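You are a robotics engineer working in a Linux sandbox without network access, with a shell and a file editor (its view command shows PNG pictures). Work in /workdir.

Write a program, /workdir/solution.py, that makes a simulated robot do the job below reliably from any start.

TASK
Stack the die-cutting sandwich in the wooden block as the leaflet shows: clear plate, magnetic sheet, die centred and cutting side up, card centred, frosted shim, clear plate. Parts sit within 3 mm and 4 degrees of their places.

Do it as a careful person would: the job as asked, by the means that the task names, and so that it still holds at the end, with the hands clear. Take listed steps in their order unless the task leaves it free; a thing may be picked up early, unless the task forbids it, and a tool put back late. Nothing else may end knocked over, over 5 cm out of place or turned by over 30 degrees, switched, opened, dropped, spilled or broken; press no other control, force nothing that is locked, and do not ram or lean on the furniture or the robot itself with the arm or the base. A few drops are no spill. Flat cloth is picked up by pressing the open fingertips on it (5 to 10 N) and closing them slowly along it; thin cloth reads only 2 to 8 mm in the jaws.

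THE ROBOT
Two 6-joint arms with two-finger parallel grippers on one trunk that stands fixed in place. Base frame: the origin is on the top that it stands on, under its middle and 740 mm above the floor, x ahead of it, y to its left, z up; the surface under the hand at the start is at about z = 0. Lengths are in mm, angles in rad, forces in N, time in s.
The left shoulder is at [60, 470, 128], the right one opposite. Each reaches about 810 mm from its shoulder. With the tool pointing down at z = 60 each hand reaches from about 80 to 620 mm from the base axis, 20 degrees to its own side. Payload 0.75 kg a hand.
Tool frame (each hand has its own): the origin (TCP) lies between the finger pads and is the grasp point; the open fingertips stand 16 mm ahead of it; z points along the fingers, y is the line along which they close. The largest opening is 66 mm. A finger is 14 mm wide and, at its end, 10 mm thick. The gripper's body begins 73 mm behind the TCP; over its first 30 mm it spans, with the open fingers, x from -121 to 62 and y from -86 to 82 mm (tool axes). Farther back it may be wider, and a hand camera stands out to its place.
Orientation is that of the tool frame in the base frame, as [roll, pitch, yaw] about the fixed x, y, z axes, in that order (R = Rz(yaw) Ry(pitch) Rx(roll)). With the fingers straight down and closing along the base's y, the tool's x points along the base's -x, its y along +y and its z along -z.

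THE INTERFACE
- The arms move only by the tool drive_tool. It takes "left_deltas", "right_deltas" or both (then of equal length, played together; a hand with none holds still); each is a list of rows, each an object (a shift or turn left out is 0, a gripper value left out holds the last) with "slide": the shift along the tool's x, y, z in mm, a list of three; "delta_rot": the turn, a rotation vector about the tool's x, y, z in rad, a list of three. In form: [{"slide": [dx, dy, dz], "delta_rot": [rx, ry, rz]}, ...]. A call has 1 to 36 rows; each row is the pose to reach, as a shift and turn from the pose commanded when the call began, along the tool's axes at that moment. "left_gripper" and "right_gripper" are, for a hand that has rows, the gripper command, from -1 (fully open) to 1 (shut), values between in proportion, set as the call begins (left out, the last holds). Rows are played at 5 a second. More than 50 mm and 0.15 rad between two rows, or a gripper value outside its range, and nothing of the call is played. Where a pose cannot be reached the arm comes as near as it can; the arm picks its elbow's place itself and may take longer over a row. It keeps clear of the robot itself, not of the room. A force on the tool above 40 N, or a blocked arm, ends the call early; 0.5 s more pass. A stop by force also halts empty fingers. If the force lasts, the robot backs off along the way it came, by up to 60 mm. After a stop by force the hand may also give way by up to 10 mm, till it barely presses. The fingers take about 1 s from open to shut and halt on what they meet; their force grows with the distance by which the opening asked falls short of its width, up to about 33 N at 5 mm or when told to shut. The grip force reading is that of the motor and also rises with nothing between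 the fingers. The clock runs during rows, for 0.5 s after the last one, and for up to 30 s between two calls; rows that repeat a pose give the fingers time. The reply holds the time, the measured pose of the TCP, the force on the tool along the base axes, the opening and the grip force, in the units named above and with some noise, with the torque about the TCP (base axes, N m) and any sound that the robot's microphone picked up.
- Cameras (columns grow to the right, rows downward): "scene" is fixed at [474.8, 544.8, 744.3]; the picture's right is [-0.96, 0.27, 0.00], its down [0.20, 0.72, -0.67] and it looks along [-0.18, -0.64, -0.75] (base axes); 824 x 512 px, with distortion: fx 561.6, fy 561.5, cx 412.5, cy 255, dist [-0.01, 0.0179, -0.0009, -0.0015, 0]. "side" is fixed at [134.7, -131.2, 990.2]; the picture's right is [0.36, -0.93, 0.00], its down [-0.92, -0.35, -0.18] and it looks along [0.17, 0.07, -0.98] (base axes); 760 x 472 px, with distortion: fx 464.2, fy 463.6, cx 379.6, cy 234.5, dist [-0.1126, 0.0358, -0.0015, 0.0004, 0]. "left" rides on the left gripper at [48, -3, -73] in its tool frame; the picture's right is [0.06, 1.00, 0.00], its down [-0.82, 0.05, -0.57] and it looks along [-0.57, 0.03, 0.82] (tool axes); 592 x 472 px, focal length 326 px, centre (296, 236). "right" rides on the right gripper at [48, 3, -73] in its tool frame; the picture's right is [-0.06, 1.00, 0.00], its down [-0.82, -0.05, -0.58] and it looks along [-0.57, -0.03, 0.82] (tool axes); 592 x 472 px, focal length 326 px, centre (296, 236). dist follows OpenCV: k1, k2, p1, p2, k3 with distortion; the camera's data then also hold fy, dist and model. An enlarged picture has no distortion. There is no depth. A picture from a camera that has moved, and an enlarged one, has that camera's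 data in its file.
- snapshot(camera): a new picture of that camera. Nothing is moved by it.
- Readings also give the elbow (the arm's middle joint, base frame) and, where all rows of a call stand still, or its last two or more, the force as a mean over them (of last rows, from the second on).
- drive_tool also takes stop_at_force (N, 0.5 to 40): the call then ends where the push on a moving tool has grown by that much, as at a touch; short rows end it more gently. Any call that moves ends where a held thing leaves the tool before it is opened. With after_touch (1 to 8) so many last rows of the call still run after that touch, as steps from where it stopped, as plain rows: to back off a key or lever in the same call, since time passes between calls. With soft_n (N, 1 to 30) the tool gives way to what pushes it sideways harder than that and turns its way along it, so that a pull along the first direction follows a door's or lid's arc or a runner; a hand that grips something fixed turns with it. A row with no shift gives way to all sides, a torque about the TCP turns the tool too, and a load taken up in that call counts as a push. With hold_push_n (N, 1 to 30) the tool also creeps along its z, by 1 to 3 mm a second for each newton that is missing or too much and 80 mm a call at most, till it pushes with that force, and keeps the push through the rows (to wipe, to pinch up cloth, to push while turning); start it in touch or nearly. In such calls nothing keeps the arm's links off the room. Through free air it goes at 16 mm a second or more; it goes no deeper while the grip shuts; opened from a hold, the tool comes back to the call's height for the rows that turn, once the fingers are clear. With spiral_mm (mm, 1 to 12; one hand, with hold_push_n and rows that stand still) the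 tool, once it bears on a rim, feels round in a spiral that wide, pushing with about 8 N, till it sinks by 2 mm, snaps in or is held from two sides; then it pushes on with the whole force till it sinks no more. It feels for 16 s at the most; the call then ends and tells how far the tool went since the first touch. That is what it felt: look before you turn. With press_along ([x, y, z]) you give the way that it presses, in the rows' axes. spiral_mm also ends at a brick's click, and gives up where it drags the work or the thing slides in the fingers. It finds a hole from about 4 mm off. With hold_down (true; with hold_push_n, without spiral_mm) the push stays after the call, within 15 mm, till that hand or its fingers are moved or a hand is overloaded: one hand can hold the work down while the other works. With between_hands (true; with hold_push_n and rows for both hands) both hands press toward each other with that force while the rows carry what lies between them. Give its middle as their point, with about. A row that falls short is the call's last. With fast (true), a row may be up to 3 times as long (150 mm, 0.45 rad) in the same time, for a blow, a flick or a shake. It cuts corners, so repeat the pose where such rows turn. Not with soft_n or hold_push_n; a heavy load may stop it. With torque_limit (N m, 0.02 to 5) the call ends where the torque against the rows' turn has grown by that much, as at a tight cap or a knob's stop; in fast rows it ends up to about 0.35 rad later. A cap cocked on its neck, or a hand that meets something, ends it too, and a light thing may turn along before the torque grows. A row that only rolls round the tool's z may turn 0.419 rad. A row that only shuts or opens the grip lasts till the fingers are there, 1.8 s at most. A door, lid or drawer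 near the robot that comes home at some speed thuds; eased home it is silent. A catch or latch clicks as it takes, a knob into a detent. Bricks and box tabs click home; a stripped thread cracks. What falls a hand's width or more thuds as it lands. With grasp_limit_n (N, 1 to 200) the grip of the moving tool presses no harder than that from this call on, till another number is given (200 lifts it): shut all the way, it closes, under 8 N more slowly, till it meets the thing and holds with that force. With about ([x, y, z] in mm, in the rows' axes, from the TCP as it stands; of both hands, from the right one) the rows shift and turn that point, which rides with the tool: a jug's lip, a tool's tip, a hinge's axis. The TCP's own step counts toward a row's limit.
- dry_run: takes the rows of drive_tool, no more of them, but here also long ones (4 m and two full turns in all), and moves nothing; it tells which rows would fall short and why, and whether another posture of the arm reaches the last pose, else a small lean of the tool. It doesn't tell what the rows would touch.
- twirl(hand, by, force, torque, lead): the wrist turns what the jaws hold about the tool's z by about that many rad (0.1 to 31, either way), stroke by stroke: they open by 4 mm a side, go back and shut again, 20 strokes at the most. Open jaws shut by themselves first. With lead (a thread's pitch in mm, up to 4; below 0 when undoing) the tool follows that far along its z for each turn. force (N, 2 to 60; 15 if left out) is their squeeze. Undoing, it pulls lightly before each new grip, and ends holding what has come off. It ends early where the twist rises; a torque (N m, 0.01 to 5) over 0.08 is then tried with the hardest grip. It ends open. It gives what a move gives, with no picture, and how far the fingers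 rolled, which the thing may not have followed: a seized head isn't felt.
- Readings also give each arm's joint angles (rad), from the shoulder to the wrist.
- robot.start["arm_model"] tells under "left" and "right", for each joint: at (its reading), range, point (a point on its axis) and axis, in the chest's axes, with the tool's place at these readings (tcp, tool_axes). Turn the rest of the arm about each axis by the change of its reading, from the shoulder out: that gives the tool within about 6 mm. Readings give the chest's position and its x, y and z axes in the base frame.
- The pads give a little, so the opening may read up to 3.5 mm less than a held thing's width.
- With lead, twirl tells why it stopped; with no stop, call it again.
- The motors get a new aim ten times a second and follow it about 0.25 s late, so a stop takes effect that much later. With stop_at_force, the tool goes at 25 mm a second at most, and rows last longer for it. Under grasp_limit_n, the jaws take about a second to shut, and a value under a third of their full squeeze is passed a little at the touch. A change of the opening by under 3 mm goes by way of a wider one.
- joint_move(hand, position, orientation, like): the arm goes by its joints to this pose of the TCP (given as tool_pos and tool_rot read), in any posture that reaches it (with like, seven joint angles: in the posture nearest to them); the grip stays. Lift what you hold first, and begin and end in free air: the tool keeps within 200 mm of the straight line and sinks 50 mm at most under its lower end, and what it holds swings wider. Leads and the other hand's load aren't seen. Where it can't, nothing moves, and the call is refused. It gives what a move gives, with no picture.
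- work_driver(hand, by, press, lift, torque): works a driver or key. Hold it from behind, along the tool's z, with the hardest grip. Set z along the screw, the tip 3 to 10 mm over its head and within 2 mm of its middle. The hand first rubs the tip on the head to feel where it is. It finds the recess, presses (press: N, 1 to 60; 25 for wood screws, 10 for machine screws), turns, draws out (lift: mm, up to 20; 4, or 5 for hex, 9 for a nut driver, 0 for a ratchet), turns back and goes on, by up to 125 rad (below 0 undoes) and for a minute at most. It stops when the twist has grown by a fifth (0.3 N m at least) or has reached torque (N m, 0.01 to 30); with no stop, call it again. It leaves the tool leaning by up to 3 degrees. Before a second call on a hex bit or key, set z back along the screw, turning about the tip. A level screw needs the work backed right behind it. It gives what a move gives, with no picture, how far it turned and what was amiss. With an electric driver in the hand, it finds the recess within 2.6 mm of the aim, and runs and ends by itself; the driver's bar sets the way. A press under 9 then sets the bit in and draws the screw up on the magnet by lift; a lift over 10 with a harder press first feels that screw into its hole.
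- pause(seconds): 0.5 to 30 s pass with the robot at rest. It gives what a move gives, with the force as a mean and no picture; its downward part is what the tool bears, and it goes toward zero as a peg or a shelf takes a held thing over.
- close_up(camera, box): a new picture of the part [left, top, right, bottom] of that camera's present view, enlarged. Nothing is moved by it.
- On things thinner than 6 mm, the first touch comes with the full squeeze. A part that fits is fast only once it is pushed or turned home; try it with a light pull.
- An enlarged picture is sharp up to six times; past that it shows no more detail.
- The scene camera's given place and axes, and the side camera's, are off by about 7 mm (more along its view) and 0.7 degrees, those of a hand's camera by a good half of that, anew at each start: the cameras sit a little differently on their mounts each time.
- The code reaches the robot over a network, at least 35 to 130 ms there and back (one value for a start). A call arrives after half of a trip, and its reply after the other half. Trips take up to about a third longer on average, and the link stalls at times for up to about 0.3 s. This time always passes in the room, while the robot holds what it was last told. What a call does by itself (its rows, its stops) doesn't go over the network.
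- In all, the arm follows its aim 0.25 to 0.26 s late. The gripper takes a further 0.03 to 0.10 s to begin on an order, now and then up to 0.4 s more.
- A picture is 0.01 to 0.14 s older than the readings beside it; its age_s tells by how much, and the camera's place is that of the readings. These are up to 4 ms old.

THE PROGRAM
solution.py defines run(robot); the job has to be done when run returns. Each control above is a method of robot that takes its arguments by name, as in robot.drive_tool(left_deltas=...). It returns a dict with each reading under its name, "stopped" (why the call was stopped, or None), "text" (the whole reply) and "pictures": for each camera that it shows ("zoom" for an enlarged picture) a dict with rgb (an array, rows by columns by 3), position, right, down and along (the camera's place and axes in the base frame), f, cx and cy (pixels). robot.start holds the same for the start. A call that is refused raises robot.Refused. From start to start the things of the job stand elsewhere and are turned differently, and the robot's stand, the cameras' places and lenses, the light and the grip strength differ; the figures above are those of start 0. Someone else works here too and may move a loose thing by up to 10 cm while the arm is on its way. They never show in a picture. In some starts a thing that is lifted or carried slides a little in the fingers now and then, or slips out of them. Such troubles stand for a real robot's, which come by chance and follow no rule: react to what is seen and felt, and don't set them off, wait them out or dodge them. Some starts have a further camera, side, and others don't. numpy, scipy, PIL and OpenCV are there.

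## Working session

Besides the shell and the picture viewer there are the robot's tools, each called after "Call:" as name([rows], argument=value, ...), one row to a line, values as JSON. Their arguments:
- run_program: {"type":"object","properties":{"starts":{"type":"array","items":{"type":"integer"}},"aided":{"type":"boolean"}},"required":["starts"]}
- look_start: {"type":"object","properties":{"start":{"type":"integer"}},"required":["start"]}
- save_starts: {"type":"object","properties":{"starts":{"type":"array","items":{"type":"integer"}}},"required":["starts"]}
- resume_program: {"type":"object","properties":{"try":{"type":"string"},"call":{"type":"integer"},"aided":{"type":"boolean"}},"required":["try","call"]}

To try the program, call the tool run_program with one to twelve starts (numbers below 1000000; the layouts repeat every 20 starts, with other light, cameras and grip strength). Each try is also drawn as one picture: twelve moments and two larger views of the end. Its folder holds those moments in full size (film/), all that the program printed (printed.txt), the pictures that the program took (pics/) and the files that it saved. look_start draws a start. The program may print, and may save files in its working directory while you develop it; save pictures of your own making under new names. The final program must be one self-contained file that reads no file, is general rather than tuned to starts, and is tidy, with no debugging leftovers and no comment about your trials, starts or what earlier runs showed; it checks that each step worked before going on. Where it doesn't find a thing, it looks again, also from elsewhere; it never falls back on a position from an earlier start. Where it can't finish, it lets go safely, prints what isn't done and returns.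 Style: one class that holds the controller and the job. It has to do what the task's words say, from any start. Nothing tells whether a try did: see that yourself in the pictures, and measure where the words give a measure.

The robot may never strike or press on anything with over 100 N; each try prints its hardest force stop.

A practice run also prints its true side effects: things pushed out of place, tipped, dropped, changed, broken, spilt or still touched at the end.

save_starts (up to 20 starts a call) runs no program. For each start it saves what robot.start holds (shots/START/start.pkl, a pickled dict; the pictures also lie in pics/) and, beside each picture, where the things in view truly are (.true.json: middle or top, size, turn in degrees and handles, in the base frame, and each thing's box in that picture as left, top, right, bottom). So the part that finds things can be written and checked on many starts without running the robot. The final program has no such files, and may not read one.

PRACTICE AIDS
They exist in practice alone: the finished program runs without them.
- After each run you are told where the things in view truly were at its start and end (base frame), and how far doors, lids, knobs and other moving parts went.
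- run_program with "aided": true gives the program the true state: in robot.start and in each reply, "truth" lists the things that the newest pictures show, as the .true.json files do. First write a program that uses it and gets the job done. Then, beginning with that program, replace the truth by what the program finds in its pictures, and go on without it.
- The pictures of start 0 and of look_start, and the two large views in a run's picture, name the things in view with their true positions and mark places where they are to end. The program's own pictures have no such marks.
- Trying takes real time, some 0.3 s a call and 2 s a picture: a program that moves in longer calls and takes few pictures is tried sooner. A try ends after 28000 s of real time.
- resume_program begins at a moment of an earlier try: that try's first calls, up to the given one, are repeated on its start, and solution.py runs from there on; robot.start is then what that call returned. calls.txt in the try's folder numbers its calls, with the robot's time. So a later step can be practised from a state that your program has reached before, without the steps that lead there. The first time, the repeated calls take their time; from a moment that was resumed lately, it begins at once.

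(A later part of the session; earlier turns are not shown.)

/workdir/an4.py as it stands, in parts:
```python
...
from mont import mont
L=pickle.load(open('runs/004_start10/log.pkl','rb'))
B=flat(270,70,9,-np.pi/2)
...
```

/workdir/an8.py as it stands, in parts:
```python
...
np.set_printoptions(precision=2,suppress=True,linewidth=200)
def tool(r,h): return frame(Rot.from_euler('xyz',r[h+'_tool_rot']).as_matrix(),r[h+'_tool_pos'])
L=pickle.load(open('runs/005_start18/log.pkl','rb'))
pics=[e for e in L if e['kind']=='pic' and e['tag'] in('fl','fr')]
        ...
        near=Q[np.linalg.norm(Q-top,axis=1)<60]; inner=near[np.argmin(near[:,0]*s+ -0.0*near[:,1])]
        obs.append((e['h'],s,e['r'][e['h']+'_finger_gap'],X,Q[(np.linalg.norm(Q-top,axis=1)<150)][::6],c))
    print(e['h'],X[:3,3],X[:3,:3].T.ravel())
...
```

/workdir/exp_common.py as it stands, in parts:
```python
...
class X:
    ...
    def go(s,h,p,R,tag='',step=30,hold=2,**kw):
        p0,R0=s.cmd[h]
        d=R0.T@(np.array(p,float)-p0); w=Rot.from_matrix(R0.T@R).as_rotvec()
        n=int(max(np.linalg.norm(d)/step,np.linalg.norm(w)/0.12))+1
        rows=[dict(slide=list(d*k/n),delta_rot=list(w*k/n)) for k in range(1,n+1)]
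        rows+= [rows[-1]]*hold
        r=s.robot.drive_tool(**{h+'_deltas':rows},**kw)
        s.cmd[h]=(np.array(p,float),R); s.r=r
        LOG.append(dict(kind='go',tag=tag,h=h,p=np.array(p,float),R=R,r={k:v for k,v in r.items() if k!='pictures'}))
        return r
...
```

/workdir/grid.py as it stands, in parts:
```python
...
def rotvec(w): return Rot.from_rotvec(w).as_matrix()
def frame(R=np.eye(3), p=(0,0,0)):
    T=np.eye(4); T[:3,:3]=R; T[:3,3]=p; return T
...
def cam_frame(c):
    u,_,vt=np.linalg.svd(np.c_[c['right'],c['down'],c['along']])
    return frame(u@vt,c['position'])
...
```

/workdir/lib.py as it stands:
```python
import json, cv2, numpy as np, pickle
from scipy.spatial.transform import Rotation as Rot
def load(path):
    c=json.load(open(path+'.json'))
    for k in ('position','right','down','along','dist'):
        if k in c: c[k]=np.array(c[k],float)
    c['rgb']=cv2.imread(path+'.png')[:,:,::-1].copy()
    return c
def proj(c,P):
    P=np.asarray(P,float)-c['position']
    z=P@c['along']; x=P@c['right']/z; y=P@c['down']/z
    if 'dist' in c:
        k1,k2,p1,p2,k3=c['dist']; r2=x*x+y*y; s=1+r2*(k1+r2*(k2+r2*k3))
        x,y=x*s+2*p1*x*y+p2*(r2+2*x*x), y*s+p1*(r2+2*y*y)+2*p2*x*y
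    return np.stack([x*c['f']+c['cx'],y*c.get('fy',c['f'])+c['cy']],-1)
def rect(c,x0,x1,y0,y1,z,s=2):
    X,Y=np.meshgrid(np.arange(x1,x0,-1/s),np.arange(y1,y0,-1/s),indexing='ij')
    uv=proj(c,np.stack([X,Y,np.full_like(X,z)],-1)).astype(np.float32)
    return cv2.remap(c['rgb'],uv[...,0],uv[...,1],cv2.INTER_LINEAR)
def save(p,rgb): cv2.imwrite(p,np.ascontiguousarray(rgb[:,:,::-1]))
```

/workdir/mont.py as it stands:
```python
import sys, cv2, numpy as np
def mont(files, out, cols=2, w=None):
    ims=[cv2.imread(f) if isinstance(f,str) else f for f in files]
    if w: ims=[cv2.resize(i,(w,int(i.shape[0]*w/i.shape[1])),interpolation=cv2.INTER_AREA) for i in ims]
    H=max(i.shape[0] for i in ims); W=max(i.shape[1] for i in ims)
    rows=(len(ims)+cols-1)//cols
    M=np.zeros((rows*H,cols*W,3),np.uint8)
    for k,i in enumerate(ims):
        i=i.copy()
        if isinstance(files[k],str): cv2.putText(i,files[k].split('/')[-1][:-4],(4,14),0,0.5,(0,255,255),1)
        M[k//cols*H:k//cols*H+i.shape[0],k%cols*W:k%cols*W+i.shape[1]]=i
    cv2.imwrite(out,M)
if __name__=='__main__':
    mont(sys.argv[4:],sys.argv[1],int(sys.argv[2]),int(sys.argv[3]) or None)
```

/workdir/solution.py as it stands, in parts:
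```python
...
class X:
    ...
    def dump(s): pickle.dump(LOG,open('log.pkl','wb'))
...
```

```bash
cd /workdir; cat > an9.py <<'EOF'
from lib import *
from grid import *
from mont import mont
from scipy.optimize import least_squares
np.set_printoptions(precision=2,suppress=True,linewidth=200)
def tool(r,h): return frame(Rot.from_euler('xyz',r[h+'_tool_rot']).as_matrix(),r[h+'_tool_pos'])
views=[]; k=0
for s in range(20):
    st=pickle.load(open(f'shots/{s}/start.pkl','rb'))
    for h in ('left','right'):
        c=st['pictures'][h]; views.append((k,c,np.linalg.inv(tool(st,h))@cam_frame(c),st[h+'_finger_gap'])); k+=1
for run,s in (('005_start18',18),('004_start10',10)):
    L=pickle.load(open(f'runs/{run}/log.pkl','rb'))
    for e in L:
        if e['kind']=='pic' and e['tag'] in('fl','fr','g-0.7','g-0.3'):
            k=2*s+(e['h']=='right'); views.append((k,e['c'],views[k][2],e['r'][e['h']+'_finger_gap']))
print(np.array([v[2][:3,3] for v in views[:40:2]]).std(0),np.array([v[2][:3,3] for v in views[:40:2]]).mean(0),[v[1]['f'] for v in views[:6]])
def samples(m):
    xa,y0,t=m[:3]; z=16
    A2=np.array([xa,y0+t,z]);A=np.array([xa,y0,z]);B=np.array([-xa,y0,z]);C=np.array([m[3],m[4],z-30]);D=np.array([m[5],m[6],z-50])
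    P=[];T=[]
    for a,b,ts in ((C,A2,np.linspace(0.1,0.95,16)),(A,B,np.linspace(.2,.8,8)),(B,D,np.linspace(.05,.95,16))):
        for u in ts: P.append(a+(b-a)*u); T.append((b-a)/np.linalg.norm(b-a))
    return np.array(P),np.array(T)
def project(m,d,c,X,gap):
    P,T=samples(m); Xc=frame(rotvec(d[3:])@X[:3,:3],X[:3,3]+d[:3]); U=[];N=[]
    for s in (-1,1):
        f=lambda Q:(lambda Q:Q[:,:2]/Q[:,2:]*c['f']+[c['cx'],c['cy']])(((Q+[0,gap/2,0])*[1,s,1]-Xc[:3,3])@Xc[:3,:3])
        u=f(P); t=f(P+T*.1)-u; t/=np.linalg.norm(t,axis=1)[:,None]
        U.append(u); N.append(np.c_[t[:,1],-t[:,0]]*-s)
    return np.vstack(U),np.vstack(N)
def samp(g,uv): 
    u=(uv-.5).astype(np.float32); return cv2.remap(g,u[...,0],u[...,1],cv2.INTER_LINEAR,borderMode=cv2.BORDER_REPLICATE)
m=np.array([5.07,-.25,1.5,12,16,-20,5.]); D=np.zeros((40,6))
G=[cv2.GaussianBlur(v[1]['rgb'][...,1].astype(np.float32),(0,0),.7) for v in views]
for (k,c,X,gap),g in zip(views[:40],G):
    U,N=project(m,np.zeros(6),c,X,gap); J=np.array([project(m,np.eye(6)[i],c,X,gap)[0]-U for i in range(3)])
    cand=np.mgrid[-10:11,-10:11,-10:11].reshape(3,-1).T*1.2
    UU=U+np.einsum('ki,inj->knj',cand,J); lg=cv2.GaussianBlur(np.log(g+10),(0,0),2)
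    sc=np.clip(samp(lg,UU+4*N)-samp(lg,UU-4*N),-.5,.6).mean(1)-0.0002*(cand**2).sum(1); D[k,:3]=cand[sc.argmax()]
for rng in (12,6,3,2):
    O=[]
    for (k,c,X,gap),g in zip(views,G):
        U,N=project(m,D[k],c,X,gap); s=np.arange(-rng-1,rng+1.1,.25)
        pr=samp(g,U[:,None]+N[:,None]*s[:,None]); dd=pr[:,8:]-pr[:,:-8]; j=dd.argmax(1)
        O.append((U+N*s[4:-4][j][:,None],N,(dd.max(1)>8)*1.))
    def res(x):
        d=x[7:].reshape(40,6); out=[((project(x[:7],d[k],c,X,gap)[0]-o[0])*o[1]).sum(1)*o[2]/.4 for (k,c,X,gap),o in zip(views,O)]
        return np.concatenate(out+[(d/[4,4,4,.005,.005,.005]).ravel()])
    x=np.r_[m,D.ravel()]
    for it in range(3):
        r=res(x); J=np.zeros((len(r),len(x)))
        for i in range(7): e=np.zeros(len(x)); e[i]=1e-3; J[:,i]=(res(x+e)-r)/1e-3
        for i in range(6):
            e=np.zeros(len(x)); e[7+i::6]=1e-5; col=(res(x+e)-r)/1e-5
            own=np.r_[np.repeat([v[0] for v in views],80),np.repeat(np.arange(40),6)]
            J[np.arange(len(r)),7+6*own+i]=col
        w=1/(1+(r/rng)**2); w[-240:]=1
        x=x-np.linalg.solve(J.T@(J*w[:,None]),J.T@(w*r))
    m=x[:7]; D=x[7:].reshape(40,6); print(m,np.percentile(np.abs(r[:-240])*.4,[50,90,97]))
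print(np.c_[D[:,:3],np.degrees(D[:,3:])]); print(D[:,:3].mean(0),D[:,:3].std(0),np.degrees(D[:,3:]).std(0))
EOF
python3 an9.py
```

```text
[0.57 0.63 0.17] [ 47.55  -2.83 -72.81] [325.8, 325.8, 325.8, 325.8, 325.8, 325.8]
[  4.9   -0.15   2.23  11.01  14.81 -22.96   4.95] [0.19 0.47 0.83]
[  4.87  -0.17   2.17  10.98  14.86 -23.2    4.99] [0.18 0.43 0.6 ]
[  4.89  -0.15   2.04  10.94  14.91 -23.16   4.97] [0.21 0.45 0.53]
[  4.89  -0.15   2.05  10.93  14.96 -23.14   4.96] [0.22 0.45 0.53]
[[-7.97 -2.25  5.46 -0.52  0.09 -0.39]
 [-7.4   1.84  6.62  0.15  0.22  0.34]
 [-2.94  2.99 -0.14 -0.13 -0.06 -0.48]
 [-3.17  2.87 -4.84  0.44  0.08  0.11]
 [-1.13 -2.74 -2.41 -0.28 -0.25 -0.31]
 [-5.26  1.23  7.57 -0.09 -0.32 -0.05]
 [-1.85  2.48  4.58 -0.61 -0.31 -0.12]
 [-4.14 -0.52 -2.59 -0.25  0.19  0.34]
 [-5.64 -1.2   0.7  -0.3  -0.13 -0.16]
 [-3.61 -0.51  5.58  0.07  0.08  0.03]
 [-6.03  0.61 -0.2  -0.29 -0.17  0.08]
 [-3.87  0.01  4.01  0.2  -0.08  0.18]
 [-4.9  -1.81  2.01 -0.04 -0.07 -0.18]
 [ 2.2  -0.69 -0.7   0.01  0.01  0.1 ]
 [-3.37  0.15  4.41 -0.23 -0.29  0.2 ]
 [-0.35  3.15 -2.22  0.13 -0.03  0.3 ]
 [-4.13 -1.29 -3.52 -0.42 -0.28  0.  ]
 [ 3.2   1.09 -1.58  0.73  0.03  0.6 ]
 [-5.81  0.55  2.16 -0.38 -0.29 -0.45]
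 [-7.13  2.55  0.32 -0.35 -0.38  0.1 ]
 [-2.19  1.58  0.99 -0.18  0.59 -0.31]
 [-5.78  0.47 -3.74  0.4   0.06 -0.16]
 [-6.97 -2.    4.19  0.02 -0.07 -0.35]
 [ 1.28 -2.52  0.93  0.18  0.25  0.28]
 [-1.04 -3.65 -8.21 -0.39  0.15 -0.09]
 [-3.11  2.58  8.41  0.07 -0.26 -0.03]
 [-6.36 -1.07  1.82 -0.26 -0.34 -0.  ]
 [-6.37  0.28  3.07  0.23 -0.31 -0.01]
 [-1.65  1.04 -3.23 -0.27  0.12 -0.33]
 [-2.5   0.11  3.56  0.64  0.18  0.25]
 [-2.2   1.41  5.    0.1   0.01 -0.03]
 [-2.78 -2.17  2.17  0.18 -0.16  0.36]
 [-5.14  3.   -0.87 -0.3  -0.16 -0.35]
 [-6.48 -2.04 -2.91 -0.07  0.28  0.35]
 [ 0.31 -2.25 -4.23 -0.2   0.28 -0.06]
 [ 3.22  6.29 -6.62 -0.02  0.22  0.12]
 [ 2.77  4.78 -2.87 -0.06  0.21  0.03]
 [-5.23  3.82  2.    0.54  0.39  0.1 ]
 [ 1.31  4.77 -3.41 -0.12 -0.24 -0.22]
 [ 2.42  3.74 -4.66 -0.25 -0.17  0.3 ]]
[-2.99  0.67  0.42] [3.16 2.36 3.97] [0.31 0.23 0.25]
```

```bash
cd /workdir; cat > an10.py <<'EOF'
from lib import *
from grid import *
import sys
np.set_printoptions(precision=1,suppress=True,linewidth=200)
def tool(r,h): return frame(Rot.from_euler('xyz',r[h+'_tool_rot']).as_matrix(),r[h+'_tool_pos'])
def fk(m,q):
    T=np.eye(4); S=[]
    for i in (0,1,3,4,5,6):
        a=np.array(m['axis'][i]); a=a/np.linalg.norm(a); p=np.array(m['point'][i])+[0,0,128]
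        S.append((T[:3,:3]@a,T[:3,:3]@p+T[:3,3])); R=rotvec(a*(q[i]-m['at'][i])); T=T@frame(R,p-R@p)
    E=T@frame(np.array(m['tool_axes']).T,np.array(m['tcp'])+[0,0,128])
    return E,np.array([np.r_[np.cross(a,E[:3,3]-p),a] for a,p in S]).T
for run in ('004_start10','005_start18'):
  L=pickle.load(open(f'runs/{run}/log.pkl','rb')); st=L[0]['st']; prev={}
  print(run)
  for e in L:
    if e['kind']=='go' and e['tag']!='step2':
        h=e['h']; r=e['r']; T=tool(r,h); E,J=fk(st['arm_model'][h],r[h+'_joint angles'])
        tw=np.r_[e['p']-T[:3,3],Rot.from_matrix(e['R']@T[:3,:3].T).as_rotvec()]
        q=np.delete(r[h+'_joint angles'],2); dq=q-prev.get(h,q); prev[h]=q
        l=np.linalg.solve(J,tw)*1000
        F=np.r_[r.get(h+'_mean force',r[h+'_force']),np.array(r[h+'_ft_torque'])*1000]
        print(h[0],e['tag'],''.join('+' if d>.002 else '-' if d<-.002 else '.' for d in dq),l,'tau',J.T@F/100, 'fk',np.linalg.norm(E[:3,3]-T[:3,3]).round(1))
EOF
python3 an10.py | awk 'NR<48 || NR>62'
```

```text
004_start10
r  ...... [-6.3 -0.   1.  -1.1  3.6 -2.8] tau [  1.2  -2.  -13.    1.5  -7.1   0.5] fk 0.3
l block ...... [ 1.2  6.8  4.7  7.5 -1.  -0.9] tau [ 0.1 -9.  -8.3 -0.1 -1.2 -0.9] fk 0.6
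l block +--.++ [ -1.4 -11.3 -14.9   8.    2.4  -4.5] tau [-2.  13.1  9.6 -1.  -0.3 -0.3] fk 0.6
l block --+.-- [ -6.7 -11.1   7.6   7.5  -3.2 -13.3] tau [  1.7   0.5 -18.    1.2 -12.3   0.6] fk 0.6
l block ++-.++ [-0.1 -0.   4.1  8.9 -8.3 -1.9] tau [-0.5  4.4 20.  -0.4 12.6 -0.6] fk 1.0
l block --+.-- [ -3.3 -15.8   8.9   5.9  -6.   -3.4] tau [  1.   -1.4 -21.2   0.3 -14.    0.4] fk 0.7
l block ++-.++ [  3.1   6.3 -14.5   6.    2.9   5.5] tau [ 0.1  7.3 21.2 -0.3 12.7 -0.7] fk 0.3
l block +-+.-+ [ 0.5 -8.2  3.   8.1 -1.2  0.3] tau [ -2.    0.4 -13.1  -1.   -9.5  -0.2] fk 0.2
l block ++-.++ [ 0.5  7.5 -8.9  9.2 -5.   0.3] tau [-0.7  5.4 20.2  0.1 12.7 -0.3] fk 0.4
l block --++-+ [-2.6 -4.6  5.3  9.5 -3.2  1.6] tau [  0.6  -0.8 -18.    1.   -9.5  -0.8] fk 0.4
l  --+-+- [-9.3 -2.   5.7 -2.9  3.8 -7.5] tau [  0.1  -0.3 -13.4   0.5  -8.6   0.2] fk 0.2
l  --.... [-8.8 -0.3  4.6 -2.9  3.1 -7. ] tau [  1.3  -1.3 -16.    1.1  -9.6   0.1] fk 0.5
l  ...... [-8.5 -0.5  4.  -2.9  3.9 -6.7] tau [  0.4  -1.8 -12.    0.9  -6.4   0.5] fk 0.6
l  ...... [-8.   0.2  2.9 -3.   4.4 -6.2] tau [  0.5  -0.8 -10.7   1.1  -6.7   0.6] fk 0.3
l  ...... [-8.5  0.2  2.9 -1.2  3.  -7.7] tau [ 0.6  0.6 -9.6  1.1 -6.6  0.4] fk 0.3
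l pre ++--++ [ -3.5   9.2 -11.3  10.1   1.6  -5.8] tau [-1.1  4.8 18.9 -0.9 10.8 -0.6] fk 0.4
l step0 .+-... [ -8.2   7.   -8.2  10.5  -0.2 -10.6] tau [ 0.6  4.1 21.3  0.8 12.6  0.3] fk 0.2
l step0 -+-... [ -9.7   7.4  -9.3  10.5   0.4 -13.2] tau [-0.5  7.  23.1  0.6 12.7  0.6] fk 0.2
l step0 -+-..- [ -8.5   4.5  -8.   10.5   2.1 -12. ] tau [-1.2  9.4 22.2  0.3 10.7  0.7] fk 0.5
l step0 -...+- [ -6.4   6.8 -10.2   8.5   1.3 -11.2] tau [ 0.5  7.8 24.4  0.6 13.2  0.5] fk 0.4
l step0 -.-..- [ -8.3   7.4 -10.7  10.5   2.  -11.7] tau [-0.8  4.3 18.   0.1 10.6  0.4] fk 0.4
l step0 -+-.+- [ -8.3   5.3  -9.   10.5   2.4 -11.7] tau [ 1.8  5.6 23.2  1.4 13.7  0.7] fk 0.4
l step0 .+.... [-3.9  2.4 -4.5 10.5  0.9 -7.3] tau [ 1.3 -3.   3.6  1.   4.5  0.3] fk 0.6
l step0 ....-. [ 0.6  0.1 -0.9 10.1  0.5 -2.7] tau [ 0.9 -0.   1.6  0.5  1.7 -0. ] fk 0.5
l step0 +....+ [ 2.4 -2.   2.3 10.1 -0.6 -0.8] tau [-0.6 -3.5 -8.3 -0.5 -4.4 -0.5] fk 0.5
l step0 +....+ [ 2.5 -4.6  6.8 10.1 -2.4 -0.7] tau [ -1.9  -2.3 -12.7  -0.9  -7.6  -0.3] fk 0.6
l step0 +-...+ [ 2.7 -6.9  9.6 10.1 -3.  -0.5] tau [ -3.5  -1.8 -11.2  -1.7  -6.8  -0.6] fk 0.5
l step0 +.+.-+ [ 2.1 -8.8  9.9  8.5 -3.3 -0.6] tau [ -4.5  -4.8 -17.2  -2.2  -9.6  -0.7] fk 0.6
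l step0 +.+.-+ [  0.3 -11.4   9.8  10.3  -2.   -2.1] tau [ -1.4  -1.3 -16.   -1.  -10.5  -0.5] fk 0.6
l step0 +.+..+ [  0.5 -12.8  10.2  10.3  -1.   -2.8] tau [ -0.9  -5.4 -20.7  -0.3 -11.9  -0.2] fk 0.3
l step0 +.+.-+ [  1.2 -15.9   9.6  10.3  -2.7  -1.3] tau [  0.1  -0.3 -18.9  -0.2 -12.7  -0.3] fk 0.6
l step0 +-+.-+ [  0.  -15.    5.2  10.3   0.7  -3.4] tau [ -2.3  -0.3 -21.5  -1.4 -14.5  -0.7] fk 0.6
l step0 .-.... [  2.9 -15.1   6.4  10.3  -0.4  -0.6] tau [ -1.6  -0.2 -21.4  -0.8 -14.8  -0.6] fk 0.8
l step0 +.+... [ -1.5 -12.5   2.3  10.2   1.   -5. ] tau [  7.4   0.3 -14.9   3.1 -10.8  -0.5] fk 0.3
l step0 ...... [ -5.9 -10.   -0.8  10.2   1.6  -9.3] tau [ 3.1  1.7 -4.5  2.2 -4.3  0.6] fk 0.5
l step0 -....- [-6.  -7.9 -4.1 11.   0.9 -9.8] tau [ 0.8 12.6 12.4  0.8  2.2  0.6] fk 0.4
l step0 -.-.+- [ -8.   -5.1  -7.3  11.    1.3 -11.8] tau [-0.9  7.9 10.5  0.7  3.   1. ] fk 0.3
l step0 -...+- [ -7.5  -2.1 -11.2  11.    2.3 -11.2] tau [ 2.3 10.8 14.1  1.4  4.5  0.5] fk 0.4
l step1 --..-. [ -7.5  -7.8  -1.7   9.3  -0.  -10.6] tau [ 1.8  2.1 -4.5  1.5 -3.9  0.6] fk 0.5
l step1 -.+.-- [ -6.8 -13.6   5.1   9.3  -1.  -10. ] tau [  3.5   2.1 -14.2   2.1 -11.    0.8] fk 0.5
l step1 .-+.-. [ -6.4 -14.6   9.1   8.6  -2.1  -9.3] tau [  2.1  -6.2 -22.5   1.2 -12.5   0.5] fk 0.4
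l step1 --+.-. [ -8.6 -13.6   6.1  10.6   0.7 -12.2] tau [ -3.9  -3.9 -22.   -1.4 -13.5   0.5] fk 0.5
l step1 --+.-- [ -7.4 -14.5   7.7  10.6  -0.  -11. ] tau [  3.6   0.1 -20.1   1.9 -13.5   0.6] fk 0.4
l step1 --+.-. [ -7.8 -14.1   6.6   9.6   0.3 -11.1] tau [  4.1   1.4 -20.    1.8 -14.2   0.5] fk 0.5
l step1 ...... [-5.9 -8.1 -2.4  9.7  3.4 -9.3] tau [ 1.4  5.  -1.   0.7 -3.2  0.3] fk 0.5
l step1 ....+. [-4.3 -3.1 -9.4 10.5  3.5 -8. ] tau [ 0.4  9.7 11.8  0.4  3.1  0.1] fk 0.5
r  ...... [-10.2  -4.4   4.1 -15.3   5.8  -1.9] tau [  1.   -1.7 -14.1   1.   -7.4   0.2] fk 0.1
r  ...... [-10.   -3.8   3.3 -15.3   6.1  -1.7] tau [  2.1  -2.3 -14.3   2.3  -6.8   0.4] fk 0.3
r  ...-.. [ -9.8  -3.2   2.5 -11.8   5.5  -3.5] tau [ 0.5 -1.2 -9.6  1.6 -6.6  0.5] fk 0.7
r  ....+. [-10.1  -2.7   1.7  -9.5   5.2  -3. ] tau [-0.7 -0.5 -7.5 -0.7 -5.3 -0.3] fk 0.2
r  -..+.- [ -6.5  -2.5   1.4 -18.4   5.    7.6] tau [  1.5  -1.2 -10.2   1.2  -6.2   0.5] fk 0.2
r  ----+. [  4.6   6.7 -26.5  -8.9  11.8   5.5] tau [1.  4.  7.7 2.4 0.3 1. ] fk 0.6
l  ...... [-0.6  9.5  5.3 -0.5 -2.6 -0.6] tau [ 0.9 -6.8 -7.1 -0.2 -1.6 -0.3] fk 0.6
l  +-+--+ [-0.2 -9.8  3.2  5.6 -0.8  2.2] tau [  1.1   0.4 -15.5  -0.6 -10.3  -1. ] fk 0.5
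l  .++.-+ [-0.7 12.3  1.5  6.2 -1.2  0.2] tau [-1.8 -6.5 -6.9 -1.5 -0.9 -0.7] fk 0.3
l  .--.+. [ -0.3  -7.4 -10.9   6.2   2.3  -1.2] tau [-1.2  9.5  6.9 -1.2 -0.8 -0.5] fk 0.5
l  --+.-- [-4.3 -5.9  6.5  5.4 -2.5 -8. ] tau [  1.7  -0.5 -14.    1.4  -8.5   0.8] fk 0.2
l  .++.-. [-3.9 11.3  7.4  4.6 -3.9 -5.7] tau [ 2.2 -5.4 -4.9  1.4 -0.1  0.8] fk 0.7
l  .--.+. [ -3.9  -2.8 -10.3   5.6   0.1  -5.8] tau [ 1.1  7.8  5.6  1.  -1.4  0.4] fk 0.2
l  ++-.+- [  1.7   5.6  -5.7   6.4  -1.3 -11.1] tau [-1.5  3.5 16.1  0.8  8.9  1.1] fk 0.4
l  .++.-- [ 1.2  8.7  6.3  7.5 -2.9 -9.3] tau [ 0.4 -6.6 -5.7  0.   0.   0.4] fk 0.5
l  .--.+. [ 1.1 -9.3 -7.2  7.2  0.3 -8.1] tau [ 0.4  8.9  6.3  0.3 -0.9  0.3] fk 0.3
l  +-+.-+ [ 1.  -7.4  2.1  6.8 -0.1  0.1] tau [ -0.3  -0.1 -15.1  -0.1  -9.5  -0.1] fk 0.3
l  .++.-+ [ 0.5  3.4  9.5  7.6 -0.6 -5.1] tau [-2.4 -6.3 -6.6 -1.4 -0.5 -0.4] fk 0.3
l  .--.+. [  0.9 -13.3  -4.8   7.2   1.6  -5.5] tau [-1.6  8.9  7.5 -1.1 -0.3 -0.3] fk 0.5
l  -+--+- [ -8.3   7.1  -7.5  10.7   1.6 -14.7] tau [ 1.6  6.  19.4  1.3 13.6  0.4] fk 0.4
l  -++.-- [ -5.    2.2  10.7  10.6  -4.2 -10.1] tau [ 1.4 -8.6 -5.   0.3 -0.3  0.2] fk 0.6
l  ..-.+. [ -4.1 -15.7  -2.7   8.7  -3.   -8.3] tau [ 1.8 12.1  9.   0.9  1.1  0.6] fk 0.3
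l  --++-- [-1.  -1.5  2.   4.4 -0.4 -7.9] tau [  0.8  -0.5 -13.9   1.   -8.2   1. ] fk 0.4
l  .++.-. [-0.4 10.2  3.8  3.5  1.8 -5.7] tau [ 0.2 -5.7 -6.5 -0.4 -0.6 -0.1] fk 0.5
l  .--.+- [ -1.1  -2.4 -10.    4.6   2.1  -6.2] tau [-0.1  8.2  6.3 -0.4 -0.8  0.4] fk 0.3
l  ++--++ [ 2.6  2.   0.3  8.1 -7.7  3. ] tau [ 0.3  4.3 18.1 -0.  12.2 -0.6] fk 0.5
l  +++--+ [ 1.   3.7  7.1 10.9 -0.4 -0.4] tau [-0.4 -8.  -5.3 -0.2  0.  -0.4] fk 0.5
l  +--.+. [ -1.3 -19.2  -6.4  11.    2.5  -0.9] tau [-0.7 11.7  5.4 -0.3 -1.9 -0.7] fk 0.5
l  --++-+ [-2.1  1.6  2.6 -0.4  4.7 11.2] tau [ 1.3 -4.  -7.8 -0.2 -3.4 -1.1] fk 0.6
l  .++.-. [-1.7  8.4  7.4 -1.8 -4.  11.2] tau [ 2.1 -7.4 -4.6 -0.1  0.3 -0.6] fk 0.9
l  --+.-- [ -4.2 -14.    3.3  -3.8   3.3   1.8] tau [  1.    0.2 -16.3   0.9 -10.4   0.7] fk 0.5
l  .--.+. [ -3.1  -9.6 -15.2  -3.    8.1   3. ] tau [ 2.5 10.7  6.2  1.3 -1.7  0.2] fk 0.7
l  --++-- [ -0.6  -9.8  -1.2 -20.5   6.5   7.8] tau [ -0.   -0.1 -13.6   0.6  -7.9   0.7] fk 0.4
l  .+++-- [ -0.    3.7   1.  -23.5   3.   11.5] tau [ 0.2 -5.  -5.7  0.2 -0.2  0.3] fk 0.2
l  .+.+-- [  1.    0.9  -0.  -30.8   3.4  15.8] tau [ 1.5 -4.9 -4.4  0.7  0.5  0.3] fk 0.3
l  ...-.. [  0.    0.8  -1.2 -23.4   4.1  13.6] tau [ 0.2 -4.7 -4.5 -0.6 -0.8 -0.7] fk 0.3
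l  ...... [  0.    1.1  -2.8 -23.4   4.4  13.7] tau [-0.1 -4.  -9.3  0.  -3.4 -0.1] fk 0.4
```

```bash
cd /workdir; cat > core.py <<'EOF'
import itertools

import cv2
import numpy as np
from scipy.spatial.transform import Rotation

HANDS = ("left", "right")
JOINTS = [0, 1, 3, 4, 5, 6]
DEAD_BAND = np.array([5.0, 10.0, 9.0, 12.0, 2.2, 4.5]) * 1e-3
DOWN = np.diag([-1.0, 1.0, -1.0])
TIP_IN_TOOL = (3.0, 0.0, 16.0)
FULL_GAP = 66.0
FINGER_OUTLINE = np.array([[10.9, 15.0, -30], [4.9, 1.9, 0], [4.9, -0.15, 0], [-4.9, -0.15, 0], [-23.1, 5.0, -50]])


def turn(w):
    return Rotation.from_rotvec(w).as_matrix()


def frame(R=np.eye(3), p=(0, 0, 0)):
    T = np.eye(4)
    T[:3, :3], T[:3, 3] = R, p
    return T


def shift(x=0.0, y=0.0, z=0.0):
    return frame(p=(x, y, z))


def level(x, y, z, yaw):
    return frame(turn([0, 0, yaw]), (x, y, z))


def inverse(T):
    return frame(T[:3, :3].T, -T[:3, :3].T @ T[:3, 3])


def carry(T, points):
    return np.asarray(points) @ T[:3, :3].T + T[:3, 3]


def yaw_of(T):
    return np.arctan2(T[1, 0], T[0, 0])


def wrap(angle, period=2 * np.pi):
    return (angle + period / 2) % period - period / 2


def unit(v):
    return v / np.maximum(np.linalg.norm(v, axis=-1, keepdims=True), 1e-9)


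def twist(A, B):
    """Shift and turn, along the common axes, that lead from pose A to pose B."""
    return np.r_[B[:3, 3] - A[:3, 3], Rotation.from_matrix(B[:3, :3] @ A[:3, :3].T).as_rotvec()]


def nudged(T, step):
    return frame(turn(step[3:]) @ T[:3, :3], T[:3, 3] + step[:3])


def camera_frame(pic):
    u, _, vt = np.linalg.svd(np.c_[pic["right"], pic["down"], pic["along"]])
    return frame(u @ vt, pic["position"])


def pixels(pic, points):
    """Picture places of points given in the camera's frame."""
    return points[..., :2] / np.maximum(points[..., 2:], 1.0) * pic["f"] + (pic["cx"], pic["cy"])


def sample(image, uv):
    uv = (uv - 0.5).astype(np.float32)
    return cv2.remap(image, uv[..., 0], uv[..., 1], cv2.INTER_LINEAR, borderMode=cv2.BORDER_REPLICATE)


def mat_mask(rgb):
    r, g, b = cv2.split(cv2.GaussianBlur(rgb.astype(np.float32), (0, 0), 1.0) + 4)
    return (g > 1.12 * r) & (g > 1.08 * b) & (g > 25) & (g - b > 0.3 * (g - r))


def grid_marks(pic, sigma=1.3):
    """Points on the mat's printed lines: their rays, the normals of their lines' planes of sight, their contrast."""
    mat = cv2.morphologyEx(mat_mask(pic["rgb"]).astype(np.uint8), cv2.MORPH_CLOSE, np.ones((3, 3)))
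    mat = cv2.erode(mat, np.ones((7, 7)), borderValue=0) > 0
    grey = np.log(pic["rgb"].astype(np.float32) @ np.float32([0.4, 0.4, 0.2]) + 10)
    x = np.arange(-6.0, 7.0)
    g0 = np.exp(-x * x / 2 / sigma ** 2)
    g0 /= g0.sum()
    g1, g2 = x * g0 / sigma ** 2, (x * x - x * x @ g0) * g0 / sigma ** 4
    gx, gy, xx, yy, xy = (cv2.sepFilter2D(grey, -1, a, b) for a, b in ((g1, g0), (g0, g1), (g2, g0), (g0, g2), (g1, g1)))
    spread = np.hypot((xx - yy) / 2, xy)
    across, along = spread - (xx + yy) / 2, -spread - (xx + yy) / 2
    weight = np.maximum(across, 0) ** 2
    angle = 0.5 * np.arctan2(*(cv2.GaussianBlur(weight * m, (0, 0), 1.5) for m in (-2 * xy, yy - xx)))
    nx, ny = np.cos(angle), np.sin(angle)
    crest = (gx * nx + gy * ny) / np.maximum(across, 1e-6)
    on = mat & (across > 0.003) & (np.abs(along) < 0.4 * across) & (np.abs(crest) < 0.6)
    v, u = np.nonzero(on)
    nx, ny, crest = nx[on], ny[on], crest[on]
    rays = np.c_[(u + 0.5 + crest * nx - pic["cx"]) / pic["f"], (v + 0.5 + crest * ny - pic["cy"]) / pic["f"], np.ones(len(u))]
    return rays, unit(np.cross(rays, np.c_[-ny, nx, np.zeros(len(u))])), across[on]


def camera_on_grid(pic, guess):
    """The camera's pose over the mat's 10 mm grid (every fifth line bold) that is nearest to the guess, or None."""
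    rays, planes, contrast = grid_marks(pic)
    if len(rays) < 400:
        return None
    trust = np.minimum(contrast / np.percentile(contrast, 80), 1.0)
    R = guess[:3, :3]
    for scale in (0.15, 0.1, 0.06, 0.04, 0.03, 0.03, 0.02, 0.02):
        normals = planes @ R.T
        axis = np.argmax(np.abs(normals[:, :2]), axis=1)
        runs = np.eye(3)[1 - axis]
        miss, J = (normals * runs).sum(1), np.cross(normals, runs)
        w = trust / (1 + (miss / scale) ** 2) ** 2
        R = turn(-np.linalg.solve(J.T @ (J * w[:, None]) + 1e-3 * np.eye(3), J.T @ (w * miss))) @ R
    keep = (np.abs(miss) < 0.1) & (unit(rays @ R.T)[:, 2] < -0.3)
    rays, axis, trust, contrast = rays[keep], axis[keep], trust[keep], contrast[keep]
    if np.bincount(axis, minlength=2).min() < 80:
        return None
    each = np.arange(len(axis))
    d = unit(rays @ R.T)
    slope, w = -d[each, axis] / d[:, 2], trust * d[:, 2] ** 4
    heights = guess[2, 3] + np.arange(-22, 22, 0.25)
    waves = np.array([np.exp(0.2j * np.pi * np.outer(heights, slope[axis == i])) @ w[axis == i] for i in (0, 1)])
    best = np.argmax(np.abs(waves).sum(0))
    p = np.r_[-np.angle(waves[:, best]) * 5 / np.pi, heights[best]]
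    for scale in (4, 3, 2, 1.5, 1, 1, 0.7, 0.7):
        d = rays @ R.T
        reach = -p[2] / d[:, 2]
        place = p[axis] + d[each, axis] * reach
        pull = np.eye(3)[axis] - np.outer(d[each, axis] / d[:, 2], (0, 0, 1))
        mm_per_px = np.linalg.norm((pull @ R)[:, :2], axis=1) * reach / pic["f"]
        miss = wrap(place, 10) / mm_per_px
        J = np.c_[pull, np.cross(d * reach[:, None], pull)] / mm_per_px[:, None]
        w = trust / (1 + (miss / scale) ** 2) ** 2
        step = -np.linalg.solve(J.T @ (J * w[:, None]) + np.diag([1e-3] * 3 + [10.0] * 3), J.T @ (w * miss))
        p, R = p + step[:3], turn(step[3:]) @ R
    fits = np.abs(miss) < 0.8
    if fits.mean() < 0.6:
        return None
    line, ink = np.round(place / 10).astype(int), np.log(contrast * mm_per_px)
    for i in (0, 1):
        own = fits & (axis == i)
        ids, counts = np.unique(line[own], return_counts=True)
        ids, counts = ids[counts >= 8], counts[counts >= 8]
        if len(ids) < 4:
            return None
        bold = np.array([np.median(ink[own & (line == k)]) for k in ids])
        bold -= [np.median(bold[np.abs(ids - k) <= 3]) for k in ids]
        votes = np.bincount(ids % 5, bold * np.sqrt(5 * counts / counts.sum()), minlength=5)
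        clear = votes.max() - np.sort(votes)[-2] > 0.5
        p[i] = guess[i, 3] + wrap(p[i] - 10 * np.argmax(votes) - guess[i, 3], 50 if clear else 10)
    return frame(R, p)


def grid_yaw(pic, guess):
    """The turn, within 45 degrees, of the mat's lines about the vertical of the guess's frame, or None."""
    _, planes, contrast = grid_marks(pic)
    if len(planes) < 400:
        return None
    n = planes @ guess[:3, :3].T
    return np.angle(np.minimum(contrast, np.percentile(contrast, 80)) @ (n[:, 0] + 1j * n[:, 1]) ** 4) / 4


def finger_edges(gap):
    """Points on both fingers' outlines in the tip frame, with the outline's direction there."""
    points, runs = [], []
    for side in (-1, 1):
        corners = (FINGER_OUTLINE + (0, gap / 2, 0)) * (1, side, 1)
        for i, count in ((0, 16), (2, 8), (3, 16)):
            points.append(corners[i] + np.outer(np.linspace(0.12, 0.88, count), corners[i + 1] - corners[i]))
            runs.append(np.tile(-side * unit(corners[i + 1] - corners[i]), (count, 1)))
    return np.vstack(points), np.vstack(runs)


def camera_on_hand(pic, nominal, gap):
    """The camera's pose in the tip frame, from where it sees the fingers, or None."""
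    points, runs = finger_edges(gap)
    green = pic["rgb"][..., 1].astype(np.float32)

    def outline(step):
        T = inverse(nudged(nominal, step))
        uv = pixels(pic, carry(T, points))
        t = unit(pixels(pic, carry(T, points + 0.1 * runs)) - uv)
        return uv, np.c_[t[:, 1], -t[:, 0]]

    def slopes(step):
        return np.array([outline(step + 1e-4 * e)[0] - outline(step)[0] for e in np.eye(6)]) / 1e-4

    step = np.zeros(6)
    uv, normal = outline(step)
    tries = np.mgrid[-11:12, -11:12, -11:12].reshape(3, -1).T * 1.2
    moved = uv + np.einsum("ki,inj->knj", tries, slopes(step)[:3])
    soft = cv2.GaussianBlur(np.log(green + 10), (0, 0), 2)
    score = np.clip(sample(soft, moved + 4 * normal) - sample(soft, moved - 4 * normal), -0.5, 0.6).mean(1)
    step[:3] = tries[np.argmax(score - 2e-4 * (tries ** 2).sum(1))]
    sharp = cv2.GaussianBlur(green, (0, 0), 0.7)
    prior = np.diag(np.array([4, 4, 4, 0.005, 0.005, 0.005]) ** -2.0)
    for span in (12, 6, 3, 2, 2):
        uv, normal = outline(step)
        offsets = np.arange(-span - 1, span + 1.01, 0.125)
        profile = sample(sharp, uv[:, None] + normal[:, None] * offsets[:, None])
        rise = profile[:, 16:] - profile[:, :-16]
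        miss = offsets[8:-8][rise.argmax(1)]
        J = (slopes(step) * normal).sum(2).T
        change = np.zeros(6)
        for _ in range(4):
            w = (rise.max(1) > 8) / (1 + ((miss - J @ change) / (0.4 * span)) ** 2) / 0.16
            change = np.linalg.solve(J.T @ (J * w[:, None]) + prior, J.T @ (w * miss) - prior @ step)
        step += change
    fits = (rise.max(1) > 8) & (np.abs(miss) < 0.8)
    return nudged(nominal, step) if fits.mean() > 0.8 else None


class Arms:
    def __init__(self, robot):
        self.robot = robot
        self.state = robot.start
        self.model = robot.start["arm_model"]
        self.chest = np.array(robot.start["chest position"], float)
        self.aim = {h: self.read(h) for h in HANDS}
        self.sag = {h: np.zeros(6) for h in HANDS}
        self.error = {h: np.zeros(6) for h in HANDS}
        self.mount = {}
        self.base = shift(z=-9.0)

    def read(self, hand):
        R = Rotation.from_euler("xyz", self.state[hand + "_tool_rot"]).as_matrix()
        return frame(R, self.state[hand + "_tool_pos"]) @ shift(*TIP_IN_TOOL)

    def tip(self, hand):
        return nudged(self.base @ self.read(hand), self.error[hand])

    def gap(self, hand):
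        return self.state[hand + "_finger_gap"]

    def jacobian(self, hand):
        model, angles = self.model[hand], self.state[hand + "_joint angles"]
        T, tip, columns = frame(p=self.chest), self.read(hand)[:3, 3], []
        for i in JOINTS:
            axis, point = unit(np.array(model["axis"][i])), np.array(model["point"][i])
            now = T[:3, :3] @ axis
            columns.append(np.r_[np.cross(now, tip - carry(T, point)), now])
            R = turn(axis * (angles[i] - model["at"][i]))
            T = T @ frame(R, point - R @ point)
        return np.array(columns).T

    def drive(self, hand, aims, **options):
        """Play poses of the tip frame (base frame) as rows; tell whether all were played."""
        tool = shift(*TIP_IN_TOOL)
        steps = [tool @ inverse(self.aim[hand]) @ aim @ inverse(tool) for aim in aims]
        rows = [{"slide": T[:3, 3].tolist(), "delta_rot": Rotation.from_matrix(T[:3, :3]).as_rotvec().tolist()} for T in steps]
        self.state = self.robot.drive_tool(**{hand + "_deltas": rows}, **options)
        self.aim[hand] = self.read(hand) if self.state["stopped"] else aims[-1]
        return not self.state["stopped"]

    def to_base(self, hand, goal):
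        return inverse(self.base) @ nudged(goal, -self.error[hand])

    def travel(self, hand, goal, stride=30.0, **options):
        start, way = self.aim[hand], twist(self.aim[hand], self.to_base(hand, goal))
        count = int(min(34, 2 + 1.5 * max(np.linalg.norm(way[:3]) / stride, np.linalg.norm(way[3:]) / 0.13)))
        eased = [t * t * (3 - 2 * t) for t in np.arange(1, count + 1) / count]
        return self.drive(hand, [nudged(start, way * t) for t in eased], **options)

    def step(self, hand, goal, stride=3.0):
        """One move that allows for each joint's friction."""
        start, J = self.read(hand), self.jacobian(hand)
        way = twist(start, self.to_base(hand, goal))
        weights = np.array([1, 1, 1, 30, 30, 70.0])
        plans = []
        for free in itertools.product((True, False), repeat=6):
            change = np.zeros(6)
            if any(free):
                change[list(free)] = np.linalg.lstsq(J[:, list(free)] * weights[:, None], way * weights, rcond=None)[0]
            cost = np.sum(((J @ change - way) * weights) ** 2) + np.dot(free, [0.02, 0.08, 0.08, 0.1, 0.01, 0.005])
            plans.append((cost, change))
        change = min(plans, key=lambda plan: plan[0])[1]
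        way, sense = J @ change, np.sign(change)
        lead = J @ (self.sag[hand] + 0.9 * DEAD_BAND * sense)
        count = int(min(33, 1 + max(np.linalg.norm(way[:3]) / stride, np.linalg.norm(way[3:]) / 0.03)))
        aims = [nudged(start, way * k / count + lead) for k in range(1, count + 1)]
        first = nudged(self.aim[hand], twist(self.aim[hand], nudged(start, lead)) * 0.8)
        done = self.drive(hand, [first] + aims + aims[-1:])
        if done:
            lag = np.linalg.solve(self.jacobian(hand), twist(self.read(hand), self.aim[hand]))
            news = np.abs(sense) * (lag - 0.9 * DEAD_BAND * sense - self.sag[hand])
            self.sag[hand] = self.sag[hand] + 0.7 * np.clip(news, -0.008, 0.008)
        return done

    def settle(self, hand, goal, within=0.5, tries=6):
        for k in range(tries + 1):
            off = twist(self.tip(hand), goal)
            self.note('settle', k, off[:3], np.degrees(off[3:]), self.sag[hand] * 1000)
            if np.max(np.abs(off) / (within * np.array([1, 1, 1, 0.03, 0.03, 0.012]))) < 1:
                return True
            if k == tries or not self.step(hand, goal):
                return False

    def set_jaws(self, hand, gap, rows=5, **options):
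        command = float(np.clip(1 - 2 * gap / FULL_GAP, -1, 1))
        return self.drive(hand, [self.aim[hand]] * rows, **{hand + "_gripper": command}, **options)

    def picture(self, camera):
        return self.robot.snapshot(camera=camera)["pictures"][camera]

    def look(self, hand):
        pic = self.picture(hand)
        guess = self.tip(hand) @ self.mount[hand]
        camera = camera_on_grid(pic, guess)
        if camera is not None:
            self.error[hand] = twist(self.base @ self.read(hand), camera @ inverse(self.mount[hand]))
        pic.update(pose=guess if camera is None else camera, sure=camera is not None, gap=self.gap(hand), hand=hand, mount=self.mount[hand])
        return pic
EOF
cat > exp2.py <<'EOF'

import pickle
np.set_printoptions(precision=2,suppress=True,linewidth=200)
LOG=[]
class X(Arms):
    def note(self,*a): print('%.0f'%self.state['time_s'],*a)
    def see(self,h,tag):
        p=self.look(h); p['tag']=tag; p['tip']=self.tip(h); LOG.append(p); self.note('look',tag,p['sure'],self.error[h][:3],np.degrees(self.error[h][3:]),'tip',p['tip'][:3,3],'gap',self.gap(h),self.state[h+'_gripper_force']); return p
    def zoom(self,P,tag,w=70):
        c=self.robot.start['pictures']['scene']; u,v=pixels(c,carry(inverse(camera_frame(c))@inverse(self.base),P))
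        p=self.robot.close_up(camera='scene',box=[int(u-w),int(v-w*.62),int(u+w),int(v+w*.62)])['pictures']['zoom']; p['tag']=tag; LOG.append(p)
    def truth(self,name):
        r=self.robot.snapshot(camera='scene')
        for t in r['truth']:
            if name in t['name']: print('   truth',t['name'],t['centre'],t['yaw'],t['tilt'],t['foot_top_z'])
def run(robot):
    x=X(robot); st=robot.start
    x.base=shift(-20,-20,-9)
    for h in HANDS:
        pic=st['pictures'][h]; nom=inverse(x.read(h))@camera_frame(pic)
        x.mount[h]=camera_on_hand(pic,nom,x.gap(h)); print(h,twist(nom,x.mount[h]))
    for h,s in (('right',-1),('left',1)):
        p=[250,400*s,220]
        r=robot.joint_move(hand=h,position=p,orientation=[np.pi,0,np.pi],like=st[h+'_joint angles']); x.state=r
        x.aim[h]=frame(DOWN,p)@shift(*TIP_IN_TOOL); print(r['text'][:300])
    def job(h,name,P,yaw,width,depth,seat,force):
        G=lambda x_,y_,z_:level(x_-20,y_-20,z_,yaw)@frame(DOWN)
        x.set_jaws(h,min(66,width+12))
        x.travel(h,G(P[0],P[1],80)); x.travel(h,G(P[0],P[1],25)); x.see(h,name+' hover')
        x.settle(h,G(P[0],P[1],18)); x.step(h,G(P[0],P[1],8-depth)); x.see(h,name+' down'); x.settle(h,G(P[0],P[1],8-depth),0.4)
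        x.set_jaws(h,0,rows=8,grasp_limit_n=force); x.see(h,name+' shut'); x.zoom(G(P[0],P[1],10)[:3,3],name+' shut')
        x.travel(h,G(P[0],P[1],70),stride=15); x.see(h,name+' lifted')
        x.travel(h,G(225,70,70)); x.see(h,name+' over')
        x.settle(h,G(225,70,48)); x.see(h,name+' over2'); x.settle(h,G(225,70,46),0.4)
        x.step(h,G(225,70,36)); x.settle(h,G(225,70,max(seat-depth+0.3,seat if seat>26 else 0)+0.3),0.5,3); x.see(h,name+' seated'); x.zoom(G(225,70,30)[:3,3],name+' seated')
        x.set_jaws(h,min(66,width+8),rows=6); x.travel(h,G(225,70,70),stride=15); x.see(h,name+' left'); x.truth(name)
    try:
        job('right','plate',(195,-140),np.pi/2,56,3,26,8)
        job('right','magnet',(325,-140),np.pi/2,56,2.5,29,8)
        x.travel('right',level(230,-420,200,0)@frame(DOWN))
        job('left','die',(345,130),-np.pi/2,42,2,30,8)
        job('left','card',(345,25),-np.pi/2,52,2.5,30,4)
        job('left','shim',(325,280),-np.pi/2,56,2.5,31,6)
        job('left','plate',(195,280),-np.pi/2,56,2,33,8)
    finally:
        pickle.dump(LOG,open('log.pkl','wb'))
EOF
cat core.py exp2.py > solution.py; python3 - <<'EOF'
from core import *
import pickle
for s in range(20):
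    st=pickle.load(open(f'shots/{s}/start.pkl','rb'))
    class R: start=st
    a=Arms(R)
    out=[]
    for h in HANDS:
        pic=st['pictures'][h]; nom=inverse(a.read(h))@camera_frame(pic); m=camera_on_hand(pic,nom,a.gap(h))
        y=grid_yaw(pic,camera_frame(pic))
        out.append((None if m is None else twist(nom,m)[:3].round(1).tolist(), None if y is None else round(float(np.degrees(y)),1), None if y is None else camera_on_grid(pic,level(0,0,-9,-y)@camera_frame(pic)) is not None))
    print(s,out)
EOF
```

```text
0 [([-5.0, -2.2, 5.3], 1.9, True), ([-4.3, 1.9, 6.7], -0.0, True)]
1 [([0.2, 3.1, -0.1], -2.1, False), ([-0.1, 2.8, -4.8], -5.8, False)]
2 [([1.9, -2.7, -2.5], None, None), ([-2.2, 1.2, 7.6], 0.4, False)]
3 [([1.2, 2.4, 4.5], 6.4, False), ([-1.1, -0.3, -2.5], 0.8, False)]
4 [([-2.5, -1.1, 0.9], 1.9, True), ([-0.5, -0.4, 5.6], -3.5, True)]
5 [([-3.0, 0.8, -0.3], -2.7, False), ([-0.8, 0.0, 4.1], 1.0, True)]
6 [([-2.0, -1.8, 1.9], 1.7, True), ([5.2, -0.6, -0.7], -2.0, True)]
7 [([-0.3, 0.2, 4.4], 0.9, False), ([2.8, 3.0, -2.1], 1.3, True)]
8 [([-1.2, -1.2, -3.6], 2.6, True), ([6.2, 0.9, -1.6], -1.0, True)]
9 [([-2.8, 0.7, 2.0], 2.9, True), ([-4.1, 2.8, 0.4], -4.0, True)]
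10 [([1.0, 1.5, 1.1], 1.9, True), ([-2.8, 0.6, -3.8], -4.0, True)]
11 [([-4.0, -1.7, 4.2], -5.3, True), ([4.4, -2.6, 0.9], -2.9, True)]
12 [([2.1, -3.5, -8.2], -1.5, False), ([-0.1, 2.7, 8.3], -4.1, True)]
13 [([-3.3, -1.2, 1.9], -4.3, False), ([-3.3, 0.3, 3.1], -8.9, False)]
14 [([1.4, 1.1, -3.3], 1.5, False), ([0.6, 0.1, 3.6], 1.7, True)]
15 [([0.9, 1.4, 5.0], -1.0, False), ([0.3, -2.0, 2.3], 0.2, False)]
16 [([-2.2, 3.0, -1.0], 0.5, False), ([-3.4, -2.1, -2.9], 5.7, True)]
17 [([3.4, -2.5, -4.2], -1.3, False), ([6.4, 6.2, -6.5], -0.6, True)]
18 [([6.1, 4.8, -2.6], 0.6, False), ([-2.1, 3.9, 1.9], -2.1, True)]
19 [(None, 1.4, False), ([5.4, 3.6, -4.8], -0.2, True)]
```

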